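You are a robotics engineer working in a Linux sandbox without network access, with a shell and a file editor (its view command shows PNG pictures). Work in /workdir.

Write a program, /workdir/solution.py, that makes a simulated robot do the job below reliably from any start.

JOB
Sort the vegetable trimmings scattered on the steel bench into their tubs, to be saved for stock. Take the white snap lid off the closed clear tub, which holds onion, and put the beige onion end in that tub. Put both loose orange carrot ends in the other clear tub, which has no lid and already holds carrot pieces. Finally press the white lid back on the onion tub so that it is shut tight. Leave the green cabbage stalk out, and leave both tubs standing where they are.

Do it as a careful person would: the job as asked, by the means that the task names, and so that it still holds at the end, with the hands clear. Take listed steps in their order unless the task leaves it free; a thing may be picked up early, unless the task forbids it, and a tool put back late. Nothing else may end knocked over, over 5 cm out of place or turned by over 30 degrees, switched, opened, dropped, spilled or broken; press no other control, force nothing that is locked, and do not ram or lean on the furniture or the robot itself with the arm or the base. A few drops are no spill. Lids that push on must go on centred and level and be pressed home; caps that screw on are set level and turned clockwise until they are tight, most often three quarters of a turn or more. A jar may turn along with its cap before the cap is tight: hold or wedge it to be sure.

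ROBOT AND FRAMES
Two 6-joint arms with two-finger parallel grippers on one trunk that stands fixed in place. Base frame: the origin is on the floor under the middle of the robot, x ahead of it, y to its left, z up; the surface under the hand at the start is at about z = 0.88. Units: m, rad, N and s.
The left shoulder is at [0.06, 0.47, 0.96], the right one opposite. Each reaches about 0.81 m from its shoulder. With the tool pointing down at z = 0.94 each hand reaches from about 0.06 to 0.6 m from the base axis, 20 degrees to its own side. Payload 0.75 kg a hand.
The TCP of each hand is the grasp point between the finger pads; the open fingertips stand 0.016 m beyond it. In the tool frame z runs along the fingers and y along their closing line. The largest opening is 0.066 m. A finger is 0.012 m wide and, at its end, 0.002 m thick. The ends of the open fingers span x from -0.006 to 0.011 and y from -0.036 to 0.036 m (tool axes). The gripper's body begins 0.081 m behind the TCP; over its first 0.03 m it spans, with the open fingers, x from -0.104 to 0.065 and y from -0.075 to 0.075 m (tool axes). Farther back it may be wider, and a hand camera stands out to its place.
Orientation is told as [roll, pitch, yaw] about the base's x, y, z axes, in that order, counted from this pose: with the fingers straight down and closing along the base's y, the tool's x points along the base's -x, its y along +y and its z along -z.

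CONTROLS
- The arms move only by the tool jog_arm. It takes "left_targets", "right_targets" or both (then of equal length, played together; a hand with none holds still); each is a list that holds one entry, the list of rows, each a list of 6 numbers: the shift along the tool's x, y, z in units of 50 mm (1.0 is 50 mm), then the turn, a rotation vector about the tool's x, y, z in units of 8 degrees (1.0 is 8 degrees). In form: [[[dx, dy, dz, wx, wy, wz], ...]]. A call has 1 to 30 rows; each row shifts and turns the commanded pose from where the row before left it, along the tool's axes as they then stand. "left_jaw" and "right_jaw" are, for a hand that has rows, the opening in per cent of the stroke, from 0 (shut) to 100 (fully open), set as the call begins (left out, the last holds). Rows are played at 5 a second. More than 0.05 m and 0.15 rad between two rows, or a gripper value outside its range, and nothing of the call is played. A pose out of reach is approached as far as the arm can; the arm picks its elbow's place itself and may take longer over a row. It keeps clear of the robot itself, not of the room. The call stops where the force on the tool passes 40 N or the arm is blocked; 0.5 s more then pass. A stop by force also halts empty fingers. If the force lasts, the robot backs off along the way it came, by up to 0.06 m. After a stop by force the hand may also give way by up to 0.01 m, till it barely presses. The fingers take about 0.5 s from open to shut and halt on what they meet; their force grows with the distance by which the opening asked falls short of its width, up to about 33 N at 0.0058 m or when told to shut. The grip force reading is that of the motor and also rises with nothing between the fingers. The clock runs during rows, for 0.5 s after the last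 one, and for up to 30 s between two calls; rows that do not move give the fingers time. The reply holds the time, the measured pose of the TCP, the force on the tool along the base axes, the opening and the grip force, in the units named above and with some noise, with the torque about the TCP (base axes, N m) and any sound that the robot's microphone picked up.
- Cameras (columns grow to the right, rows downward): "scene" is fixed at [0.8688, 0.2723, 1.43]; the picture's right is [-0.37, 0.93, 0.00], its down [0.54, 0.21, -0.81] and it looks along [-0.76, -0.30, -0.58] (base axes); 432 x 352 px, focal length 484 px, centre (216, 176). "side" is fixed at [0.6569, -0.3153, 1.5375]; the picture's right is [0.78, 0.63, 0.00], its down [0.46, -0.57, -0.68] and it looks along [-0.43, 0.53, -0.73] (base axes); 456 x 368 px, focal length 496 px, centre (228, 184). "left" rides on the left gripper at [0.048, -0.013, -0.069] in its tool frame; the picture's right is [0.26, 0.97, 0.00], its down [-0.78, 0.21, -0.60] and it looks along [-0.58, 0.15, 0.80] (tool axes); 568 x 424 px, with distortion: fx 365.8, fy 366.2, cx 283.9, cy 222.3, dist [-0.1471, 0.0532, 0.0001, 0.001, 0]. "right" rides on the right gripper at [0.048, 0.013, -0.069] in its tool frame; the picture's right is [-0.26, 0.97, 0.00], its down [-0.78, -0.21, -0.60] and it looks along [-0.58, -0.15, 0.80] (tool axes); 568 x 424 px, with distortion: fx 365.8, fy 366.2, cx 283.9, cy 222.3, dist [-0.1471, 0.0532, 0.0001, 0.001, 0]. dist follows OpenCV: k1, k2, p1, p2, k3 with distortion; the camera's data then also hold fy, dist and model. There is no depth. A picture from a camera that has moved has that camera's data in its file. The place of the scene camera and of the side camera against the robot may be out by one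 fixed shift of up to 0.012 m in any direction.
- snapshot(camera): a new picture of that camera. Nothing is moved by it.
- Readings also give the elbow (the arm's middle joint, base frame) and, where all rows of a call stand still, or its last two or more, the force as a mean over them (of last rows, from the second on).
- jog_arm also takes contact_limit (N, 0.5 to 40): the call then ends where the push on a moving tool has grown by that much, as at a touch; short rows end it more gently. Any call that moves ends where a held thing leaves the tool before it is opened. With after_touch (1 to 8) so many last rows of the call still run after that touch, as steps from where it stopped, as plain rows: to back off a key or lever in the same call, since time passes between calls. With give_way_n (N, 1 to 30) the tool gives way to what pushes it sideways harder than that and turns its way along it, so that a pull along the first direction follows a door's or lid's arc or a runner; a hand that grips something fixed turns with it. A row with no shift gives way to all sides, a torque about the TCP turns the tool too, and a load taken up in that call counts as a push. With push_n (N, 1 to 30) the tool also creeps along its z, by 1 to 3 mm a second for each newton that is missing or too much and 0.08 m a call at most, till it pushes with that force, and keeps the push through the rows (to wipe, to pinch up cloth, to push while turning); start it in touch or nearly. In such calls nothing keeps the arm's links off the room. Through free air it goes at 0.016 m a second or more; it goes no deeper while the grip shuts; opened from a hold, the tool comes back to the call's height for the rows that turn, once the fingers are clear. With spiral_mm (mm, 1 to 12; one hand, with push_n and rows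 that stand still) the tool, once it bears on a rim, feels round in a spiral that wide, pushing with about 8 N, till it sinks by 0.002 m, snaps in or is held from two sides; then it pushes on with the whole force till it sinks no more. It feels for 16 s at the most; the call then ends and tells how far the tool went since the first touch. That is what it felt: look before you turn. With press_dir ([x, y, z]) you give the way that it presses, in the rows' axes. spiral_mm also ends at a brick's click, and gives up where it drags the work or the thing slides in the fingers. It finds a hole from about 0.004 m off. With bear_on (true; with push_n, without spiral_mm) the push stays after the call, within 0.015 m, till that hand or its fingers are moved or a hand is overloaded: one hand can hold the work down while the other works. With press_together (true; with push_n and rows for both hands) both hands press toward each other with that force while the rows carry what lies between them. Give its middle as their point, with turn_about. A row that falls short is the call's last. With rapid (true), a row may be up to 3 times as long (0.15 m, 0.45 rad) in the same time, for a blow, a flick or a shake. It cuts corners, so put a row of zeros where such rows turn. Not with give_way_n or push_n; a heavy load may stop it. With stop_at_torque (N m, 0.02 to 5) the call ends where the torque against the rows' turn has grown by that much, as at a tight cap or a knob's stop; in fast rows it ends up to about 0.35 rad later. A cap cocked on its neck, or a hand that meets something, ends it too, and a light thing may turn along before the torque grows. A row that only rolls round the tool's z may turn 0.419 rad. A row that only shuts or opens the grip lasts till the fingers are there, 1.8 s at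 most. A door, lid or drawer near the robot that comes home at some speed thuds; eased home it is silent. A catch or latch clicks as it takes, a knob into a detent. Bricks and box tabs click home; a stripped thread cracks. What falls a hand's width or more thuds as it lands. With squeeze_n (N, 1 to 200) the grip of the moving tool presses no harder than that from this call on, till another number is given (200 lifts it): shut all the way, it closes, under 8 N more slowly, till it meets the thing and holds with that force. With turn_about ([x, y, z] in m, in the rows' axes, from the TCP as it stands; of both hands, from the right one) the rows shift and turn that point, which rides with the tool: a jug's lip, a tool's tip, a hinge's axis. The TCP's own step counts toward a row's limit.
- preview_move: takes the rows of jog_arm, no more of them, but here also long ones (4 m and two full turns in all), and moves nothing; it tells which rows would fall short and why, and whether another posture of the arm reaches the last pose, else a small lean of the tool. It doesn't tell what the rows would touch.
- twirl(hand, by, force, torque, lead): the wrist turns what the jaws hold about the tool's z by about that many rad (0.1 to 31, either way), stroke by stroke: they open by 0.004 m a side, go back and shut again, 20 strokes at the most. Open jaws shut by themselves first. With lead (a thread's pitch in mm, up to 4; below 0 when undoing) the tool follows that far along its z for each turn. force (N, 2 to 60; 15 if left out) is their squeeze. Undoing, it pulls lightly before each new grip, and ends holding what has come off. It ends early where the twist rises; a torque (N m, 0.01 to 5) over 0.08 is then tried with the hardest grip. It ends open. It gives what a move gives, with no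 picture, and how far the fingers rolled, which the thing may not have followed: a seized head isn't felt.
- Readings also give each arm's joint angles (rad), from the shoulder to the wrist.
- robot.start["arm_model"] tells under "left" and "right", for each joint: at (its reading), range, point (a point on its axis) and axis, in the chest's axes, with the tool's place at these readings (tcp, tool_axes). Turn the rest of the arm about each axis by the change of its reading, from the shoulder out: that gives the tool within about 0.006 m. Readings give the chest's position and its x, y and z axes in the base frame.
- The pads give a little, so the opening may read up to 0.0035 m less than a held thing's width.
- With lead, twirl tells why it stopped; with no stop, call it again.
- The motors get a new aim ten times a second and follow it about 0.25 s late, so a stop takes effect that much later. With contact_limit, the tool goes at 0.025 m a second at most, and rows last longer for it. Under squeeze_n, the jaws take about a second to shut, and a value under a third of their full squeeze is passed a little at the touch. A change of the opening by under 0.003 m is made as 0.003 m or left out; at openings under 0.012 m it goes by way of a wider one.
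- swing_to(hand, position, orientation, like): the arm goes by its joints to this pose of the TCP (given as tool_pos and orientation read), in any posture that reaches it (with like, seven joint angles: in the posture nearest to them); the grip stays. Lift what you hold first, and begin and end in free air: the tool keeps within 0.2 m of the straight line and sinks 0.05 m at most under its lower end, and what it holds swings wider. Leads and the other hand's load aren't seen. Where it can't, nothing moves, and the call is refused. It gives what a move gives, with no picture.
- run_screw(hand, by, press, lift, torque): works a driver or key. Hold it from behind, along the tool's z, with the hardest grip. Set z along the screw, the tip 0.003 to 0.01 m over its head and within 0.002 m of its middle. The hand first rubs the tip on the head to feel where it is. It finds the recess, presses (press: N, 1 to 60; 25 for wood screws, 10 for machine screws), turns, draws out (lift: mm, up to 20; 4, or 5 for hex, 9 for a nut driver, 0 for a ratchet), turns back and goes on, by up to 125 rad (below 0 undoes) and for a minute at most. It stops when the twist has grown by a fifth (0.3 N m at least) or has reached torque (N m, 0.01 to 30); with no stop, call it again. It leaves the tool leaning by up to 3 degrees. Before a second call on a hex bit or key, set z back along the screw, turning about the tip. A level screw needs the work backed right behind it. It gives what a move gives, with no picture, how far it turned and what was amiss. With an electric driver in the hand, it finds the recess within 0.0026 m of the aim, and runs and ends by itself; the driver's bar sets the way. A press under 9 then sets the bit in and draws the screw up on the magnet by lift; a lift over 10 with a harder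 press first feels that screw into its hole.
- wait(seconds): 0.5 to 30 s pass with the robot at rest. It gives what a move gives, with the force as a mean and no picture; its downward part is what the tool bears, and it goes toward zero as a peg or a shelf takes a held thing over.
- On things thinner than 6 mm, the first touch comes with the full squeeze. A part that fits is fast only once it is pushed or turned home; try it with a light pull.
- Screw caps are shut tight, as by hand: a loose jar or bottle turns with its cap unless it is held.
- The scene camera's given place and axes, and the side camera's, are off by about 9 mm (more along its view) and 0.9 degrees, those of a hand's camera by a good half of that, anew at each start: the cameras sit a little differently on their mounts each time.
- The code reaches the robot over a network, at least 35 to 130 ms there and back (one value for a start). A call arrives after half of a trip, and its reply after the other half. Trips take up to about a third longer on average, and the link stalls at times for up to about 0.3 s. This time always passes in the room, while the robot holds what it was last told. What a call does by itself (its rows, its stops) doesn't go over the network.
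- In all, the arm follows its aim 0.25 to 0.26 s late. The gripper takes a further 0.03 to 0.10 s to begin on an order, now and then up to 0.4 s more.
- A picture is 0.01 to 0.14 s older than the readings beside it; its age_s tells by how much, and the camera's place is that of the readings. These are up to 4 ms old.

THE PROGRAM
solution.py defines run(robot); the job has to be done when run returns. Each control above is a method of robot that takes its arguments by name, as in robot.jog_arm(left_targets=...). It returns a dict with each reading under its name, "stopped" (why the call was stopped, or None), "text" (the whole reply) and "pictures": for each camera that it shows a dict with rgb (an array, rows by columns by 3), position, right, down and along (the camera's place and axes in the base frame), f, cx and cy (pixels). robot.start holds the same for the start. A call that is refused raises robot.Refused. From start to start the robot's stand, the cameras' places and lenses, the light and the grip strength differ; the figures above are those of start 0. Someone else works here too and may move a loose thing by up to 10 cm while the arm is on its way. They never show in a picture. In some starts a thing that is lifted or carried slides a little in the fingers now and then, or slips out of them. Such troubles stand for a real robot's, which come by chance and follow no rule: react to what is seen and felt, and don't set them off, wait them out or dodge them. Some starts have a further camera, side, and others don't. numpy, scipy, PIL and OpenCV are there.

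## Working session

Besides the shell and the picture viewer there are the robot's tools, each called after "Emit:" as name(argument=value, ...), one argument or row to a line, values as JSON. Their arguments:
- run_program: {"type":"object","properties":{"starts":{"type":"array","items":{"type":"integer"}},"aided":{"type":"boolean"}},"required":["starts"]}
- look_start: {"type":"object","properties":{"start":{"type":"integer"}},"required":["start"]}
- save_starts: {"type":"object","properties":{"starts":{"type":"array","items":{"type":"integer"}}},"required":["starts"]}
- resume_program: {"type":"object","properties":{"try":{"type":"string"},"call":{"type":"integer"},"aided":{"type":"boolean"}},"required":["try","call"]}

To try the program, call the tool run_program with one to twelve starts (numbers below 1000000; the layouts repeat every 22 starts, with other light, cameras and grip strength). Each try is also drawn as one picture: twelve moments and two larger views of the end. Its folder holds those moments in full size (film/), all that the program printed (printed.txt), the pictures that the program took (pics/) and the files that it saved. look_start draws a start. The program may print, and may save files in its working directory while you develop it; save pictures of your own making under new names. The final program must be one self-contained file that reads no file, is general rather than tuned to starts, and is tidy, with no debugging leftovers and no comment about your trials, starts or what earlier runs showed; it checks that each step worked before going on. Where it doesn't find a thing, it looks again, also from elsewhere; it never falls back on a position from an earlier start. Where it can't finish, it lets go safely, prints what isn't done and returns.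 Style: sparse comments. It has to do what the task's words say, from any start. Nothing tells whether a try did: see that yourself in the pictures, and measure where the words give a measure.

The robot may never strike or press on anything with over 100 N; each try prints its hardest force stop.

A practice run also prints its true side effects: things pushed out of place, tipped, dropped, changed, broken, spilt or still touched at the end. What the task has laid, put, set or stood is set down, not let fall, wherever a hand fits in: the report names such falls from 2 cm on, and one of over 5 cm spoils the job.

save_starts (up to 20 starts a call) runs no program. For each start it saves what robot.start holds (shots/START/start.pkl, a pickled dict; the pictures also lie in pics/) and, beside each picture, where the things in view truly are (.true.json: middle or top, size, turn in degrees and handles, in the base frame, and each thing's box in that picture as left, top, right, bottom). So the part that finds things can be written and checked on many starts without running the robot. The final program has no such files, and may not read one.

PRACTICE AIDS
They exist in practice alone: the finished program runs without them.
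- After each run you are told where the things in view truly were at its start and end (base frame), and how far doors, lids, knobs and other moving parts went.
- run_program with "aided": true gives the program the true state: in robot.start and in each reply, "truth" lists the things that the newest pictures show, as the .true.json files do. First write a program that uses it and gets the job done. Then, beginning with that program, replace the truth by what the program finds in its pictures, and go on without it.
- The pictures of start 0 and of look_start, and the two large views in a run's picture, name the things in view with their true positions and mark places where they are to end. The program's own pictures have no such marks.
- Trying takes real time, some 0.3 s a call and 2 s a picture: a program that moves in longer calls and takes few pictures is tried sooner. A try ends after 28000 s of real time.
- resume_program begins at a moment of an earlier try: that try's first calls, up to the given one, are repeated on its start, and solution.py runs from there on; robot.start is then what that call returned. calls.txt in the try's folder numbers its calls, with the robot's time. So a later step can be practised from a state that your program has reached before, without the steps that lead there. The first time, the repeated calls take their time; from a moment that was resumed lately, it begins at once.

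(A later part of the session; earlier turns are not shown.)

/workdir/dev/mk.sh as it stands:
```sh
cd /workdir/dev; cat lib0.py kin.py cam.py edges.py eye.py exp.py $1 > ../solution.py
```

View /tmp/v.png

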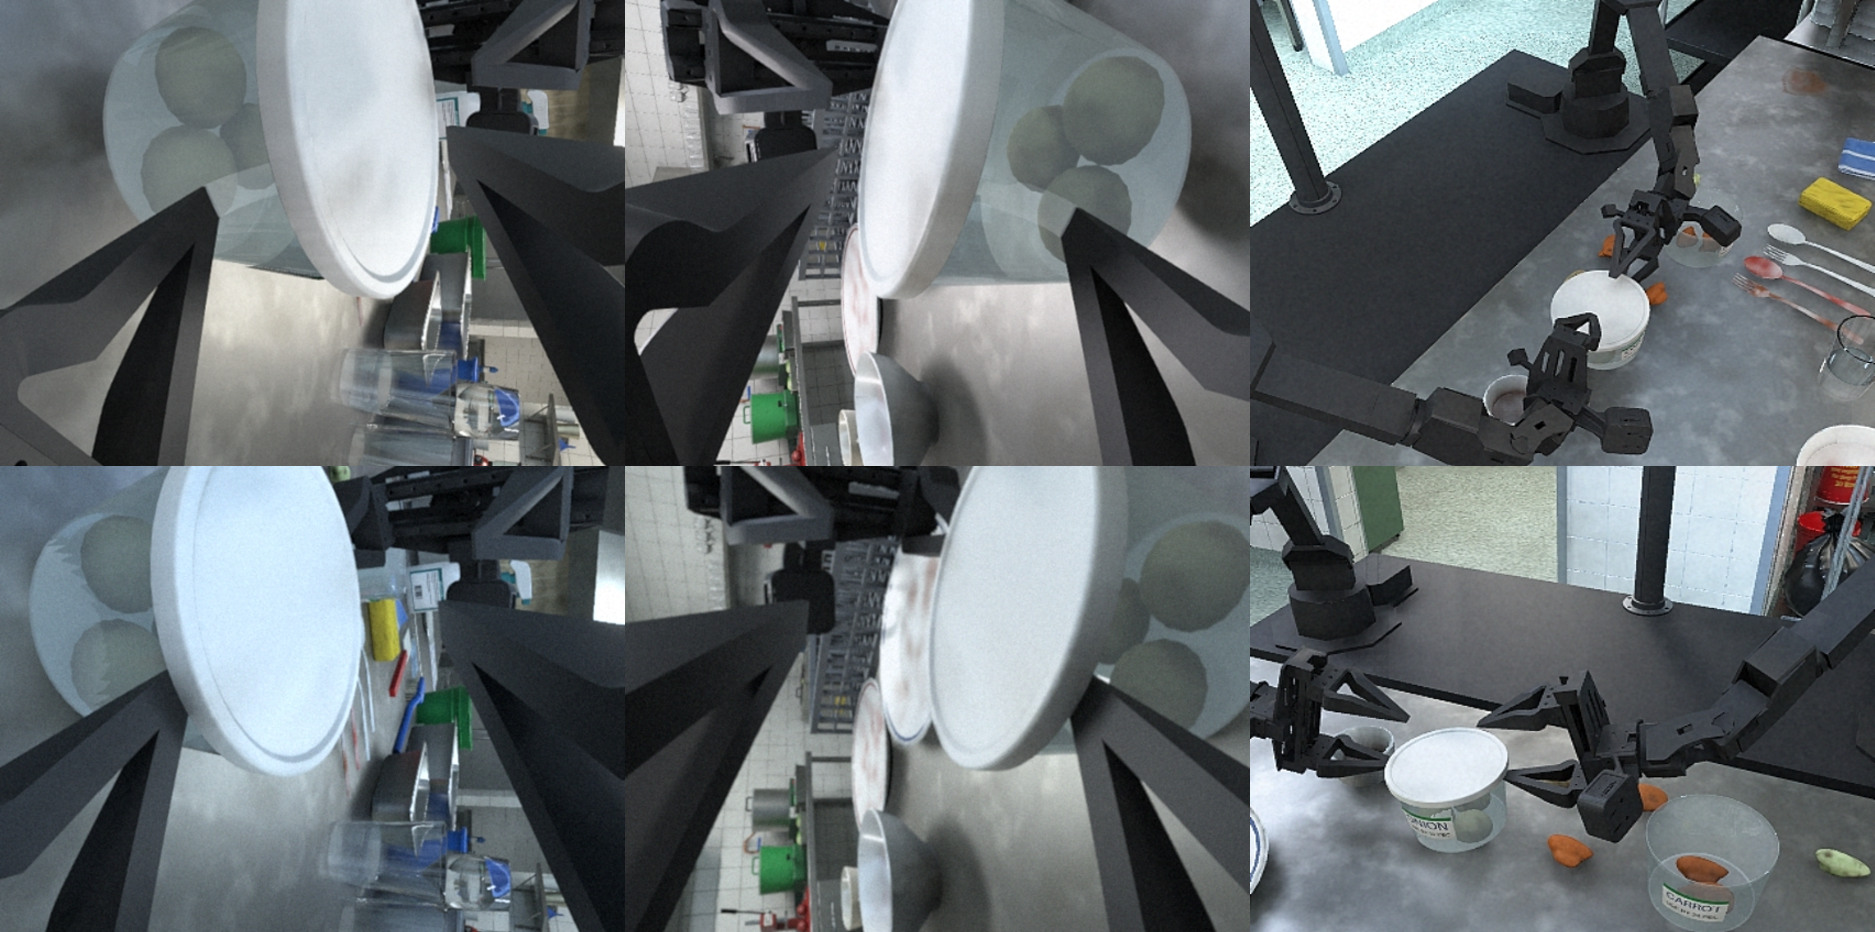

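```bash
cd /workdir/src; wc -l *.py; cat mk.sh; cat a_base.py b_arm.py
```

```text
   71 a_base.py
  122 b_arm.py
  103 c_cam.py
  140 d_round.py
  111 e_pieces.py
   67 f_rig.py
  260 g_job.py
   16 x1.py
    4 x2.py
   36 z_dev.py
  930 total
cd /workdir/src; cat [a-w]_*.py $1 z_dev.py > ../solution.py
"""Sorts the vegetable trimmings into their tubs and shuts the onion tub again."""
import itertools

import cv2
import numpy as np
from scipy.optimize import least_squares
from scipy.spatial.transform import Rotation

BENCH = .88
RIM = BENCH + .082
LID_Z = BENCH + .081
TUB_R, LID_R = .057, .061
UP = np.array([0., 0., 1.])
TIP = np.array([.0032, 0., .016])
OPEN = .066


class Failed(Exception):
    pass


def unit(v):
    return np.asarray(v, float) / np.linalg.norm(v)


def turn(v):
    return Rotation.from_rotvec(np.asarray(v, float)).as_matrix()


def turn_vector(R):
    return Rotation.from_matrix(R).as_rotvec()


def tilted(t):
    t = np.asarray(t, float)
    return turn(np.concatenate([t, 0 * t[..., :1]], -1))


def squared_up(M):
    u, _, v = np.linalg.svd(M)
    return u @ v


def heading(az):
    return np.array([np.cos(np.radians(az)), np.sin(np.radians(az)), 0.])


def bearing(v):
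    return np.degrees(np.arctan2(v[1], v[0]))


def apart(a, b):
    return np.hypot(a[0] - b[0], a[1] - b[1])


def at_height(p, z):
    return np.array([p[0], p[1], z])


def pointing(az, dip, roll=0.):
    """Tool axes with the fingers along az and dip degrees below level; at roll 0 they close level."""
    z = heading(az) * np.cos(np.radians(dip)) - UP * np.sin(np.radians(dip))
    y = heading(az + 90)
    return np.column_stack([np.cross(y, z), y, z]) @ turn(UP * np.radians(roll))


def tool_reading(reply, name):
    R = Rotation.from_euler('xyz', reply[name + '_orientation']).as_matrix() @ np.diag([-1., 1., -1.])
    return np.array(reply[name + '_tool_pos']), R


class Arm:
    """One arm's kinematics. Its true joint angles are the read ones plus `offset`."""

    STIFFNESS = np.array([120., 230., 230., 70., 60., 30.])
    DEAD_BAND = np.array([[4, -4], [36, 4], [15, -3], [6, -5], [12, -2], [5, -5]]) / 1000.

    def __init__(self, start, name):
        model, chest = start['arm_model'][name], np.array(start['chest position'])
        self.name, self.side = name, 1 if name == 'left' else -1
        self.joints = [i for i, axis in enumerate(model['axis']) if any(axis)]
        self.home = np.array(model['at'])[self.joints]
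        self.limits = np.array(model['range'])[self.joints]
        self.points = np.array(model['point'])[self.joints] + chest
        self.axes = np.array([unit(model['axis'][i]) for i in self.joints])
        self.tcp, self.tool = np.array(model['tcp']) + chest, squared_up(np.array(model['tool_axes']).T)
        self.shoulder = self.points[1]
        self.offset, self.lag, self.load = np.zeros(6), self.DEAD_BAND.copy(), np.zeros(6)
        self.take_readings(start)
        self.command = self.read.copy()
        self.eye = Eye(start['pictures'][name], *tool_reading(start, name))

    def take_readings(self, reply):
        angles = np.array(reply[self.name + '_joint angles'])[self.joints]
        self.read = self.solve(*tool_reading(reply, self.name), angles, margin=-.1)[0]
        self.width = reply[self.name + '_width']

    @property
    def q(self):
        return self.read + self.offset

    def pose(self, q=None):
        return self.chain(self.q if q is None else q)[:2]

    def chain(self, q):
        R, t, axes, points = np.eye(3), np.zeros(3), [], []
        for axis, point, step in zip(self.axes, self.points, turn(self.axes * (q - self.home)[:, None])):
            axes.append(R @ axis)
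            points.append(R @ point + t)
            R, t = R @ step, R @ (point - step @ point) + t
        p, axes, points = R @ self.tcp + t, np.array(axes), np.array(points)
        return p, R @ self.tool, np.vstack([np.cross(axes, p - points).T, axes.T]), points

    def solve(self, p, R, q, margin=.06):
        for _ in range(50):
            now, axes, J, _ = self.chain(q)
            miss = np.r_[p - now, .3 * turn_vector(R @ axes.T)]
            if np.linalg.norm(miss) < 1e-5:
                break
            J[3:] *= .3
            step = np.linalg.solve(J.T @ J + 1e-5 * np.eye(6), J.T @ miss)
            q = np.clip(q + step / max(1, np.abs(step).max() / .4), self.limits[:, 0] + margin, self.limits[:, 1] - margin)
        return q, np.linalg.norm(miss)

    def stretch(self, p, R):
        """Distance from shoulder to wrist. The force reading grows steeply as the arm straightens."""
        return np.linalg.norm(p + R @ self.tool.T @ (self.points[4] - self.tcp) - self.shoulder)

    def posture(self, p, R):
        """Joint angles for a pose with the elbow up and the wrist bent down, or None."""
        waist = -np.radians(bearing(p - .24 * R[:, 2] - self.shoulder))
        for forearm in (0., 1.6, -1.6):
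            q = np.array([waist, .3, 1.3, forearm, 1.3, 0.])
            axes = self.pose(q)[1]
            q[5] = np.clip(np.arctan2(axes[:, 0] @ R[:, 1] - axes[:, 1] @ R[:, 0],
                                      axes[:, 0] @ R[:, 0] + axes[:, 1] @ R[:, 1]), -2.9, 2.9)
            q, miss = self.solve(p, R, q, margin=.1)
            if miss < 1e-4 and q[4] > .25 and abs(q[3]) < 2.4:
                return q
        return None

    def line(self, p, R, step=.025, rows=None, start=None):
        q = self.q if start is None else start
        p0, R0 = self.pose(q)
        w = turn_vector(R0.T @ R)
        rows = rows or int(np.ceil(max(np.linalg.norm(p - p0) / step, np.linalg.norm(w) / .1, 1)))
        path = []
        for s in np.arange(1, rows + 1) / rows:
            q = self.solve(p0 + (p - p0) * s, R0 @ turn(w * s), q)[0]
            path.append(q)
        return path

    def sweep(self, q, start=None):
        start = self.q if start is None else start
        rows = int(np.ceil(max(np.abs((q - start) / [.06, .06, .08, .12, .11, .13]).max(), 1)))
        return [start + (q - start) * s for s in np.arange(1, rows + 1) / rows]

    def give(self, q, load):
        _, R, J, _ = self.chain(q)
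        return J.T @ np.r_[load[:3], np.cross(R @ load[3:], load[:3])] / self.STIFFNESS

    def rows(self, path, load):
        """Rows along a joint path, led by each joint's dead band and by its give under the load
        (a force in base axes and its point in tool axes)."""
        lag = self.read - self.command + self.give(self.q, self.load)
        last, self.way, rows = self.q, np.zeros(6, int), []
        p0, R0 = self.pose(self.command)
        for i, q in enumerate(path):
            moved = np.abs(q - last) > .001
            ahead = np.where(moved, q, path[min(i + 3, len(path) - 1)]) - last
            self.way = np.where(np.abs(ahead) > .001, np.sign(ahead), self.way).astype(int)
            last = np.where(moved, q, last)
            lag = np.choose(self.way + 1, [self.lag[:, 0], lag, self.lag[:, 1]])
            share = (i + 1) / len(path)
            self.command = q - self.offset - lag + self.give(q, self.load) * (1 - share) + self.give(q, load) * share
            p, R = self.pose(self.command)
            w = turn_vector(R0.T @ R)
            n = int(np.ceil(max(np.linalg.norm(p - p0) / .048, np.linalg.norm(w) / .145, 1)))
            rows += [[*((R0 @ turn(w * j / n)).T @ (p - p0) / n / .05), *(np.degrees(w) / n / 8)] for j in range(n)]
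            p0, R0 = p, R
        self.load, self.far = load, np.abs(path[-1] - self.q).max() > .15
        return rows

    def learn_lag(self):
        for j in np.nonzero(self.way)[0]:
            edge = int(self.way[j] > 0)
            self.lag[j, slice(None) if self.far else edge] += self.read[j] - self.command[j] - self.lag[j, edge]

    def lower_tip(self):
        """The lower fingertip, in tool axes, of a hand that lies on its side."""
        return TIP + [0, self.side * self.width / 2, 0]
```

```bash
cd /workdir/src; cat c_cam.py d_round.py
```

```text
def sample(image, uv):
    grid = np.asarray(uv, np.float32).reshape(-1, uv.shape[-2], 2)
    values = [cv2.remap(image, grid[i:i + 30000], None, cv2.INTER_LINEAR, borderMode=cv2.BORDER_REPLICATE)
              for i in range(0, len(grid), 30000)]
    return np.concatenate(values).reshape(uv.shape[:-1] + image.shape[2:])


def find_edges(image, uv, normals, reach, sign):
    """Strongest step along each normal (sign 1: brighter outward, 0: either) and its strength."""
    t = np.arange(-reach - 1, reach + 1.01, .5)
    v = sample(image, uv[:, None] + t[None, :, None] * normals[:, None])
    g, t, k = v[:, 4:] - v[:, :-4], t[2:-2], np.arange(len(uv))
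    g = np.where(sign == 0, np.abs(g), np.maximum(sign * g, .3 * np.abs(g)))
    i = np.clip(np.argmax(g * (1 - .4 * (t / reach) ** 2), 1), 1, len(t) - 2)
    a, b, c = g[k, i - 1], g[k, i], g[k, i + 1]
    fine = np.clip(.5 * (a - c) / np.minimum(a - 2 * b + c, -1e-6), -1, 1)
    return uv + (t[i] + .5 * fine)[:, None] * normals, b


class Camera:
    def __init__(self, picture):
        self.rgb = picture['rgb']
        self.p = np.array(picture['position'], float)
        self.R = squared_up(np.column_stack([picture['right'], picture['down'], picture['along']]))
        self.K = np.array([[picture['f'], 0, picture['cx']], [0, picture.get('fy', picture['f']), picture['cy']], [0, 0, 1.]])
        self.dist = np.array(picture.get('dist', np.zeros(5)), float)
        self.light = np.log(self.rgb.astype(np.float32).mean(2) + 20)

    def project(self, points):
        c = (np.asarray(points, float) - self.p) @ self.R
        x, y = np.moveaxis(np.clip(c[..., :2] / np.maximum(c[..., 2:], 1e-3), -3, 3), -1, 0)
        k1, k2, p1, p2, k3 = self.dist
        r2 = x * x + y * y
        gain = 1 + r2 * (k1 + r2 * (k2 + r2 * k3))
        bent = [x * gain + 2 * p1 * x * y + p2 * (r2 + 2 * x * x), y * gain + p1 * (r2 + 2 * y * y) + 2 * p2 * x * y]
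        return np.stack(bent, -1) * np.diag(self.K)[:2] + self.K[:2, 2]

    def outward(self, points, along, inside):
        """Pixels of outline points and their normals, pointing away from the inside points."""
        uv = self.project(points)
        n = (self.project(points + along * 1e-4) - uv)[:, ::-1] * [-1, 1]
        n /= np.linalg.norm(n, axis=1, keepdims=True) + 1e-12
        return uv, n * np.where(((uv - self.project(inside)) * n).sum(1) < 0, -1, 1)[:, None]


class Eye:
    """The hand camera's place on the tool, corrected by the outline of the open fingers."""

    def __init__(self, picture, p, R):
        cam = Camera(picture)
        p0, R0 = R.T @ (cam.p - p), R.T @ cam.R
        points, along, inside = [], [], []
        for s in (-1, 1):
            a, b = np.array([-.0017, s * OPEN / 2, .016]), np.array([.0082, s * OPEN / 2, .016])
            edges = ((a, b - a, 8), (a, .025 * np.array([-.343, s * .09, -1]), 12),
                     (b + [0, s * .002, 0], .022 * np.array([.209, s * .41, -1]), 12))
            for origin, span, n in edges:
                points += list(origin + span * np.linspace(.12, .87, n)[:, None])
                along += [unit(span)] * n
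                inside += [[.002, s * (OPEN / 2 + .002), .006]] * n
        points, along, inside = np.array(points), np.array(along), np.array(inside)

        def placed(x):
            cam.p, cam.R = p0 + x[:3], turn(x[3:]) @ R0
            return cam

        grey = cv2.GaussianBlur(cam.rgb.astype(np.float32).mean(2), (0, 0), .8)
        light, x = np.log(grey + 8), np.zeros(6)
        n = placed(x).outward(points, along, inside)[1]
        shifts = np.array(list(itertools.product(np.arange(-.0135, .0136, .0015), repeat=3)))
        uv = cam.project(points[None] - shifts[:, None])
        x[:3] = shifts[np.argmax(np.clip(sample(light, uv + 4 * n) - sample(light, uv - 4 * n), -.5, .8).mean(1))]
        for reach in (8, 4, 3):
            uv, n = placed(x).outward(points, along, inside)
            edge, strength = find_edges(grey, uv, n, reach, 1)
            fit = least_squares(lambda x: np.r_[((placed(x).project(points) - edge) * n).sum(1) * (strength > 8) / .3,
                                                x / np.repeat([.006, .005], 3)], x, loss='soft_l1', x_scale=.005)
            x = fit.x
        self.quality = np.mean((np.abs(fit.fun[:len(points)]) < 3) & (strength > 8))
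        self.p, self.R = placed(x).p, cam.R


class View(Camera):
    """A hand camera's picture; `free` marks the pixels that the fingers leave open."""

    def __init__(self, picture, arm):
        super().__init__(picture)
        self.arm, self.read = arm, arm.read.copy()
        self.p, self.R = arm.eye.p, arm.eye.R
        free = np.ones(self.light.shape, np.uint8)
        for s, span in itertools.product((-1, 1), ((0, .025), (.025, .05), (.05, .062))):
            corners = np.array([[x, s * (arm.width / 2 + y), .017 - back] for back in span
                                for x in (-.003 - .35 * back, .009 + .25 * back) for y in (.09 * back - .001, .003 + .45 * back)])
            cv2.fillConvexPoly(free, cv2.convexHull(self.project(corners).astype(np.int32)), 0)
        self.free = cv2.erode(free, np.ones((5, 5)), borderValue=0, borderType=cv2.BORDER_CONSTANT).astype(np.float32)
        self.place()

    def place(self, offset=None):
        p, R = self.arm.pose(self.read + (self.arm.offset if offset is None else offset))
        self.p, self.R = p + R @ self.arm.eye.p, R @ self.arm.eye.R
        return self


# Round shapes about the middle of a seated lid. A ring is: radius, height, the side of it that shows,
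# contrast (-1: darker outward, 0: either), weight in the search, weight in the last fit.
LID = dict(rings=[(.0597, .005, 'far', -1, 1, 1), (.0597, -.0037, 'near', -1, 1, 1), (.0597, .0048, 'near', -1, .6, 0),
                  (.0548, .005, 'far', 1, .6, 0)], wall=None, probes=[(.0597, .005)], white=True)
SHUT_TUB = dict(LID, rings=LID['rings'] + [(.0497, -.0784, 'near', 0, .5, .5)], wall=(.0495, -.0784, .0557, -.005))
OPEN_TUB = dict(rings=[(.0565, .001, 'both', 0, 1, 1), (.0494, -.0784, 'far', -1, 1, 1), (.0497, -.0784, 'near', 0, 1, 1)],
                wall=SHUT_TUB['wall'], probes=[(.0565, .001), (.0494, -.0784)], white=False)
CIRCLE = np.array([heading(a) for a in range(0, 360, 5)])


def outline(view, shape, centre, tilt):
    """Points on the shape's outline (own axes), their normals in the picture, and contrast and weights."""
    axes = tilted(tilt)
    eye, parts = (view.p - centre) @ axes, []
    for r, h, side, *weights in shape['rings']:
        facing = (CIRCLE @ eye - r) / np.linalg.norm(eye)
        shown = {'near': facing > .03, 'far': (facing < -.03) & (eye[2] > h + .002), 'both': np.abs(facing) > .03}[side]
        for e in CIRCLE[shown]:
            inside = e * r if side == 'near' and h < 0 else UP * (h + {'near': .004, 'far': -.004, 'both': 0}[side])
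            parts.append([e * r + UP * h, np.cross(UP, e), inside, weights])
    if shape['wall']:
        r0, h0, r1, h1 = shape['wall']
        cosine = (r0 + (r1 - r0) * (eye[2] - h0) / (h1 - h0)) / max(np.hypot(*eye[:2]), 1e-6)
        for s in (-1, 1) if abs(cosine) < .95 else ():
            e = heading(bearing(eye) + s * np.degrees(np.arccos(cosine)))
            low, span = e * r0 + UP * h0, e * (r1 - r0) + UP * (h1 - h0)
            parts += [[low + span * t, unit(span), UP * (low + span * t)[2], (0, .5, .5)] for t in np.linspace(.08, .8, 9)]
    points, along, inside, weights = np.array(parts).transpose(1, 0, 2)
    return points, view.outward(centre + points @ axes.T, along @ axes.T, centre + inside @ axes.T)[1], weights


def contrast(step, sign):
    return np.where(sign == 0, np.tanh(np.abs(step) / .047), np.maximum(np.tanh(sign * step / .07), .5 * np.tanh(np.abs(step) / .07)))


def unevenness(view, centres):
    """Spread of the brightness over level lids at these centres."""
    uv = view.project(centres + np.r_[CIRCLE[::4] * .044, CIRCLE[::9] * .024] + UP * .003)
    seen, light = sample(view.free, uv) + 1e-6, sample(cv2.GaussianBlur(view.light, (0, 0), 1.5), uv)
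    mean = np.average(light, 1, seen)
    return np.sqrt(np.average((light - mean[:, None]) ** 2, 1, seen))


class Fit:
    """The pose of a round shape that best matches a view, near a guess with the given spreads."""

    def __init__(self, view, shape, centre, spread, tilt_spread, tilt=(0, 0), tries=14):
        self.view, self.shape = view, shape
        self.guess, self.spread = np.r_[centre, tilt], np.r_[np.ones(3) * spread, tilt_spread, tilt_spread]
        self.sharp = cv2.GaussianBlur(view.light, (0, 0), .8)
        noise, best, scatter = np.random.default_rng(0).standard_normal((2000, 5)), self.guess, np.eye(5)
        for blur, reaches, count in ((3, (12, 8, 5, 3), tries), (1.5, (4, 3), 6), (1.2, (3, 3), 4)):
            poses = best + noise @ scatter.T * self.spread
            scores = self.score(poses, outline(view, shape, best[:3], best[3:]), cv2.GaussianBlur(view.light, (0, 0), blur), 1.6 * blur)
            poses = [self.settle(x, reaches, 1) for x in [best, *poses[np.argsort(-scores)[:count]]]]
            best = max(poses, key=lambda x: self.score(x[None], outline(view, shape, x[:3], x[3:]), self.sharp, 1.2)[0])
            scatter = np.linalg.cholesky(np.linalg.inv(self.sensitivity / blur ** 2 + np.eye(5)))
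        x = self.settle(best, (3, 2, 2), 2)
        self.centre, self.tilt = x[:3], x[3:]
        self.good = self.share > .58 and len(self.points) >= 24

    def pixels(self, poses, points):
        return self.view.project(poses[:, None, :3] + np.einsum('nij,pj->npi', tilted(poses[:, 3:]), points))

    def score(self, poses, shape, image, gap):
        points, normals, weights = shape
        uv = self.pixels(poses, points)
        value = contrast(sample(image, uv + gap * normals) - sample(image, uv - gap * normals), weights[:, 0])
        seen = sample(self.view.free, uv)
        return (value * seen + .45 * (1 - seen)) @ weights[:, 1] - .5 * (((poses - self.guess) / self.spread) ** 2).sum(1)

    def settle(self, x, reaches, column):
        points, normals, weights = outline(self.view, self.shape, x[:3], x[3:])
        for reach in reaches:
            uv = self.pixels(x + np.r_[np.zeros((1, 5)), np.diag(self.spread) * .01], points)
            J = ((uv[1:] - uv[0]) * normals).sum(2).T * 100
            edges, strength = find_edges(self.sharp, uv[0], normals, reach, weights[:, :1] * (reach > 2.5))
            miss, step = ((edges - uv[0]) * normals).sum(1), np.zeros(5)
            seen = (sample(self.view.free, uv[0]) > .99) & (weights[:, column] > 0)
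            for scale in (reach, reach / 2, reach / 4):
                w = seen * weights[:, column] * np.clip(strength / .05, 0, 1) / max(.6, reach / 4) ** 2
                w = w / (1 + ((miss - J @ step) / scale) ** 2)
                step = np.linalg.solve(J.T @ (J * w[:, None]) + np.eye(5), J.T @ (w * miss) + (self.guess - x) / self.spread)
            x = x + step * self.spread
        self.sensitivity = J.T @ J / len(J)
        kept = seen & (np.abs(miss - J @ step) < max(.9, .25 / np.linalg.norm(x[:3] - self.view.p))) & (strength > .012)
        self.share = kept.sum() / max(seen.sum(), 1)
        self.points, self.normals, self.edges = points[kept], normals[kept], edges[kept]
        return x


def search(view, shape, z=LID_Z, count=3):
    """The best few fits of an upright shape anywhere within reach on the bench."""
    grid = np.stack(np.meshgrid(np.arange(.18, .66, .003), np.arange(-.5, .6, .003), [z], indexing='ij'), -1)[:, :, 0]
    shown = sample(view.free, view.project(grid)) > 0
    if not shown.any():
        return []
    centres, votes = grid[shown][:, None], 0
    image = cv2.GaussianBlur(view.light, (0, 0), 2)
    slope = np.dstack(np.gradient(image)[::-1])
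    for r, h in shape['probes']:
        uv = view.project(centres + CIRCLE[::2] * r + UP * h)
        along = np.roll(uv, 1, 1) - np.roll(uv, -1, 1)
        along /= np.linalg.norm(along, axis=2, keepdims=True) + 1e-9
        g = sample(slope, uv)
        power = (g ** 2).sum(2)
        votes += ((power - 2 * (g * along).sum(2) ** 2) / (power + .005 ** 2) * sample(view.free, uv)).mean(1)
    if shape['white']:
        votes -= 4 * unevenness(view, centres)
    total = np.zeros(shown.shape, np.float32)
    total[shown] = votes
    peaks = (total == cv2.dilate(total, np.ones((13, 13)))) & (total > .15)
    fits = [Fit(view, shape, c, .008, .04, tries=6) for c in grid[peaks][np.argsort(-total[peaks])[:count]]]
    fits = [f for f in fits if f.good and not (shape['white'] and unevenness(view, f.centre[None, None])[0] > .06)]
    return sorted(fits, key=lambda f: -f.share * len(f.points))


def calibrate(arms, groups):
    """Finds the joint offsets at which all fits of a group show one upright thing; returns the things' centres."""
    spread = np.radians([1., .7, .8, 2.5, 2., 2.5])
    first = np.array([at_height(group[-1].centre, LID_Z) for group in groups])

    def unpack(x):
        return {arm: x[6 * i:6 * i + 6] * spread for i, arm in enumerate(arms)}, first + x[12:].reshape(-1, 3) * [.05, .05, .001]

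    def misses(x):
        offsets, centres = unpack(x)
        pixels = [((f.view.place(offsets[f.view.arm]).project(centre + f.points) - f.edges) * f.normals).sum(1)
                  for group, centre in zip(groups, centres) for f in group]
        pixels = np.concatenate(pixels) / 1.5
        return np.r_[.6 * pixels / (1 + pixels ** 2) ** .25, x]

    x = least_squares(misses, np.r_[np.concatenate([arm.offset / spread for arm in arms]), np.zeros(first.size)]).x
    misses(x)
    offsets, centres = unpack(x)
    for arm in arms:
        arm.offset = offsets[arm]
    return centres
```

```bash
cd /workdir/src; cat e_pieces.py f_rig.py
```

```text
def log_colour(view):
    return np.log(cv2.GaussianBlur(view.rgb.astype(np.float32), (0, 0), 1) + 8)


def white_of(fit):
    uv = fit.view.project(fit.centre + CIRCLE * .035 + UP * .003)
    return np.median(sample(log_colour(fit.view), uv)[sample(fit.view.free, uv) > 0], 0)


class Piece:
    def __init__(self, kind, points, whole):
        self.kind, self.whole, self.centre = kind, whole, points.mean(0)
        self.points = points[::9] - self.centre
        self.across = bearing(np.linalg.eigh(np.cov(points[:, :2].T))[1][:, 0])

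    def width(self, az):
        return np.ptp(self.points @ heading(az))


def find_pieces(view, white, tubs):
    """Trimmings in a view, by colour and size on a map of the bench with 1 mm cells."""
    grid = np.stack(np.meshgrid(np.arange(.14, .68, .001), np.arange(-.35, .65, .001), [BENCH + .01], indexing='ij'), -1)[:, :, 0]
    uv = view.project(grid)
    r, g, b = np.moveaxis(sample(log_colour(view), uv) - white, -1, 0)
    red, yellow, seen = r - g, g - b, sample(view.free, uv) > .99
    plain = seen.copy()
    for tub, h in itertools.product(tubs, np.linspace(BENCH + .01, RIM, 8)):
        crossing = grid + (view.p - grid) * (h - grid[0, 0, 2]) / (view.p[2] - grid[0, 0, 2])
        plain &= np.linalg.norm(crossing[..., :2] - tub[:2], axis=-1) > TUB_R - .004
    colours = dict(carrot=(red > .25) & (yellow > .27), onion=(red > 0) & (red < .22) & (yellow > .125) & (yellow < .4),
                   cabbage=(red <= 0) & (yellow > .125) & (yellow < .4))
    disc, pieces = cv2.getStructuringElement(cv2.MORPH_ELLIPSE, (9, 9)), []
    bright_yellow = cv2.erode(((red < .22) & (yellow > .42) & seen).astype(np.uint8), disc)
    mirrored_yellow = cv2.dilate(bright_yellow, disc, iterations=4) > 0
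    for kind, mask in colours.items():
        mask = cv2.morphologyEx((mask & seen).astype(np.uint8), cv2.MORPH_OPEN, disc)
        count, labels = cv2.connectedComponents(cv2.morphologyEx(mask, cv2.MORPH_CLOSE, disc))
        for label in range(1, count):
            blob = (labels == label).astype(np.uint8)
            around = cv2.dilate(blob, disc) > 0
            points, whole = grid[blob > 0], plain[around].all()
            if not (450 if whole else 200) < len(points) < 3600:
                continue
            ring = (cv2.dilate(blob, disc, iterations=2) > around) & seen
            if not ring.any() or np.median(yellow[blob > 0]) < np.percentile(yellow[ring], 40) + .08:
                continue
            if kind != 'carrot' and mirrored_yellow[blob > 0].any():
                continue
            pieces.append(Piece(kind, points, whole))
    return pieces


def hand_points(width):
    fingers = [[x, s * (width / 2 + .002 + .45 * min(back, .065)), .016 - back] for s in (-1, 1) for back in np.arange(0, .09, .01)
               for x in (-.002 - .35 * min(back, .065), .003, .008 + .25 * min(back, .065))]
    rail = itertools.product((-.03, 0, .03), np.linspace(-.075, .075, 7), (-.081, -.111))
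    mount = itertools.product(np.linspace(-.104, .065, 9), (-.04, 0, .04), (-.081, -.111))
    camera = itertools.product((.035, .065), (-.035, 0, .035), (-.062,))
    return np.array([*fingers, *rail, *mount, *camera])


def clearance(points, solids=(), hollows=()):
    """Least gap from points to upright cylinders (centre, radius, top) and to the walls of open tubs."""
    gaps = [1.]
    for centre, radius, top in solids:
        out, over = np.linalg.norm(points[:, :2] - centre[:2], axis=1) - radius, points[:, 2] - top
        gaps.append(np.where((out > 0) & (over > 0), np.hypot(out, over), np.maximum(out, over)).min())
    for centre in hollows:
        out = np.linalg.norm(points[:, :2] - centre[:2], axis=1) - TUB_R + .085 * np.maximum(RIM - points[:, 2], 0)
        gaps.append(np.hypot(out, np.maximum(points[:, 2] - RIM, 0)).min())
    return min(gaps)


def cheapest(arm, options):
    """The first reachable of (cost, p, R, ...) by cost, counting the stretch of the arm."""
    costs = [cost + (max(0, arm.stretch(p, R) - .525) / .02) ** 2 for cost, p, R, *_ in options]
    for i in np.argsort(costs)[:150]:
        _, p, R, *rest = options[i]
        q = arm.posture(p, R)
        if q is not None and arm.solve(p - R[:, 2] * .08, R, q)[1] < 1e-4 and abs(q[5]) < 2.7:
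            return p, R, *rest
    raise Failed('no hand pose reaches there')


def plan_grasp(arm, piece, solids):
    options = []
    for twist, flip, lean, cant in itertools.product((0, -15, 15, -30, 30, -50, 50), (0, 180), range(-40, 41, 10), (0, -8, 8, -18, 18)):
        opening = min(OPEN, piece.width(piece.across + twist) + .028)
        R = pointing(piece.across + twist + flip - 90, 90 - lean) @ turn([np.radians(cant), 0, 0])
        points = hand_points(opening) @ R.T
        p = at_height(piece.centre, BENCH + .003 - points[:, 2].min())
        p[:2] -= (R[:2, 2] * (p[2] - piece.centre[2]) / -R[2, 2] + R[:2, 0] * TIP[0])
        gap = min(clearance(p + points - R[:, 2] * back, solids) for back in (0, .03, .06))
        cost = (twist / 20) ** 2 + (lean / 25) ** 2 + (cant / 7) ** 2 + (max(0, .012 - gap) / .004) ** 2
        options.append((cost + .3 * np.linalg.norm(turn_vector(R.T @ arm.pose()[1])), p, R, opening))
    return cheapest(arm, options)


def plan_release(arm, tub, z, solids):
    options, hand = [], hand_points(arm.width + .008)
    for lean, roll, skew, nearer in itertools.product(range(0, 41, 5), range(-180, 180, 30), (-20, 0, 20), (0, .006, .012)):
        az = bearing(tub - arm.shoulder) + skew
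        R = pointing(az, 90 - lean, roll)
        p = at_height(tub, z) - R[:, 0] * TIP[0] + heading(az) * nearer * lean / 20
        points = p + hand @ R.T
        gap = min(clearance(points - R[:, 2] * back, solids, [tub]) for back in (0, .02, .04))
        cost = (lean / 30) ** 2 + (nearer / .015) ** 2 + (max(0, .012 - gap) / .004) ** 2
        options.append((cost + .4 * np.linalg.norm(turn_vector(R.T @ arm.pose()[1])), p, R))
    return cheapest(arm, options)


class Rig:
    """Both arms: moves, pictures and what was heard."""

    def __init__(self, robot):
        self.robot = robot
        self.left, self.right = self.arms = Arm(robot.start, 'left'), Arm(robot.start, 'right')
        self.sounds = ''

    def play(self, paths, jaw=None, loads=None, touching=False, hold=0, **options):
        """Plays joint paths together; False if the robot stopped short."""
        rows = {arm: arm.rows(path, loads[arm] if loads else np.zeros(6)) for arm, path in paths.items()}
        count = max(map(len, rows.values())) + hold
        for first in range(0, count, 30):
            for arm in rows:
                options[arm.name + '_targets'] = [(rows[arm] + [[0.] * 6] * count)[first:min(first + 30, count)]]
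                if jaw is not None:
                    options[arm.name + '_jaw'] = float(np.clip(100 * jaw / OPEN, 0, 100))
            reply = self.robot.jog_arm(**options)
            self.sounds += ' '.join(line for line in reply['text'].split('\n') if line.startswith('heard'))
            for arm in self.arms:
                arm.take_readings(reply)
            if reply['stopped']:
                for arm in rows:
                    arm.command, arm.load, arm.lag = arm.read - arm.DEAD_BAND.mean(1), np.zeros(6), arm.DEAD_BAND.copy()
                return False
        if not touching and not loads:
            for arm in rows:
                arm.learn_lag()
        return True

    def move(self, arm, p, R, step=.025, tries=1, **options):
        for _ in range(tries):
            if not self.play({arm: arm.line(p, R, step)}, **options):
                return False
            if np.linalg.norm(arm.pose()[0] - p) < .0015:
                break
        return True

    def shift(self, arm, by, **options):
        p, R = arm.pose()
        return self.move(arm, p + by, R, **options)

    def grip(self, arm, jaw, hold=4, **options):
        return self.play({arm: [arm.q]}, jaw=jaw, hold=hold, touching=True, **options)

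    def travel(self, arm, q, **options):
        return self.play({arm: arm.sweep(q)}, **options)

    def park(self, arm):
        self.travel(arm, arm.posture(at_height(arm.shoulder, BENCH + .27) + heading(-20 * arm.side) * .26, pointing(-20 * arm.side, 90)), jaw=OPEN)

    def look(self, arm):
        return View(self.robot.snapshot(camera=arm.name)['pictures'][arm.name], arm)

    def look_at(self, arm, target, distance, dip=90, roll=0, skew=0):
        """A picture with the target clear of the fingers; the tool leans as far as the reach needs."""
        sight = arm.eye.R @ unit([0, -.3, 1])
        for lean in range(0, 50, 5):
            R = pointing(bearing(target - arm.shoulder) + skew * arm.side, dip - lean, -roll * arm.side)
            p = target - R @ (sight * distance + arm.eye.p)
            q = arm.posture(p, R) if arm.stretch(p, R) < .53 else None
            if q is not None:
                self.travel(arm, q, jaw=OPEN)
                return self.look(arm)
        return None
```

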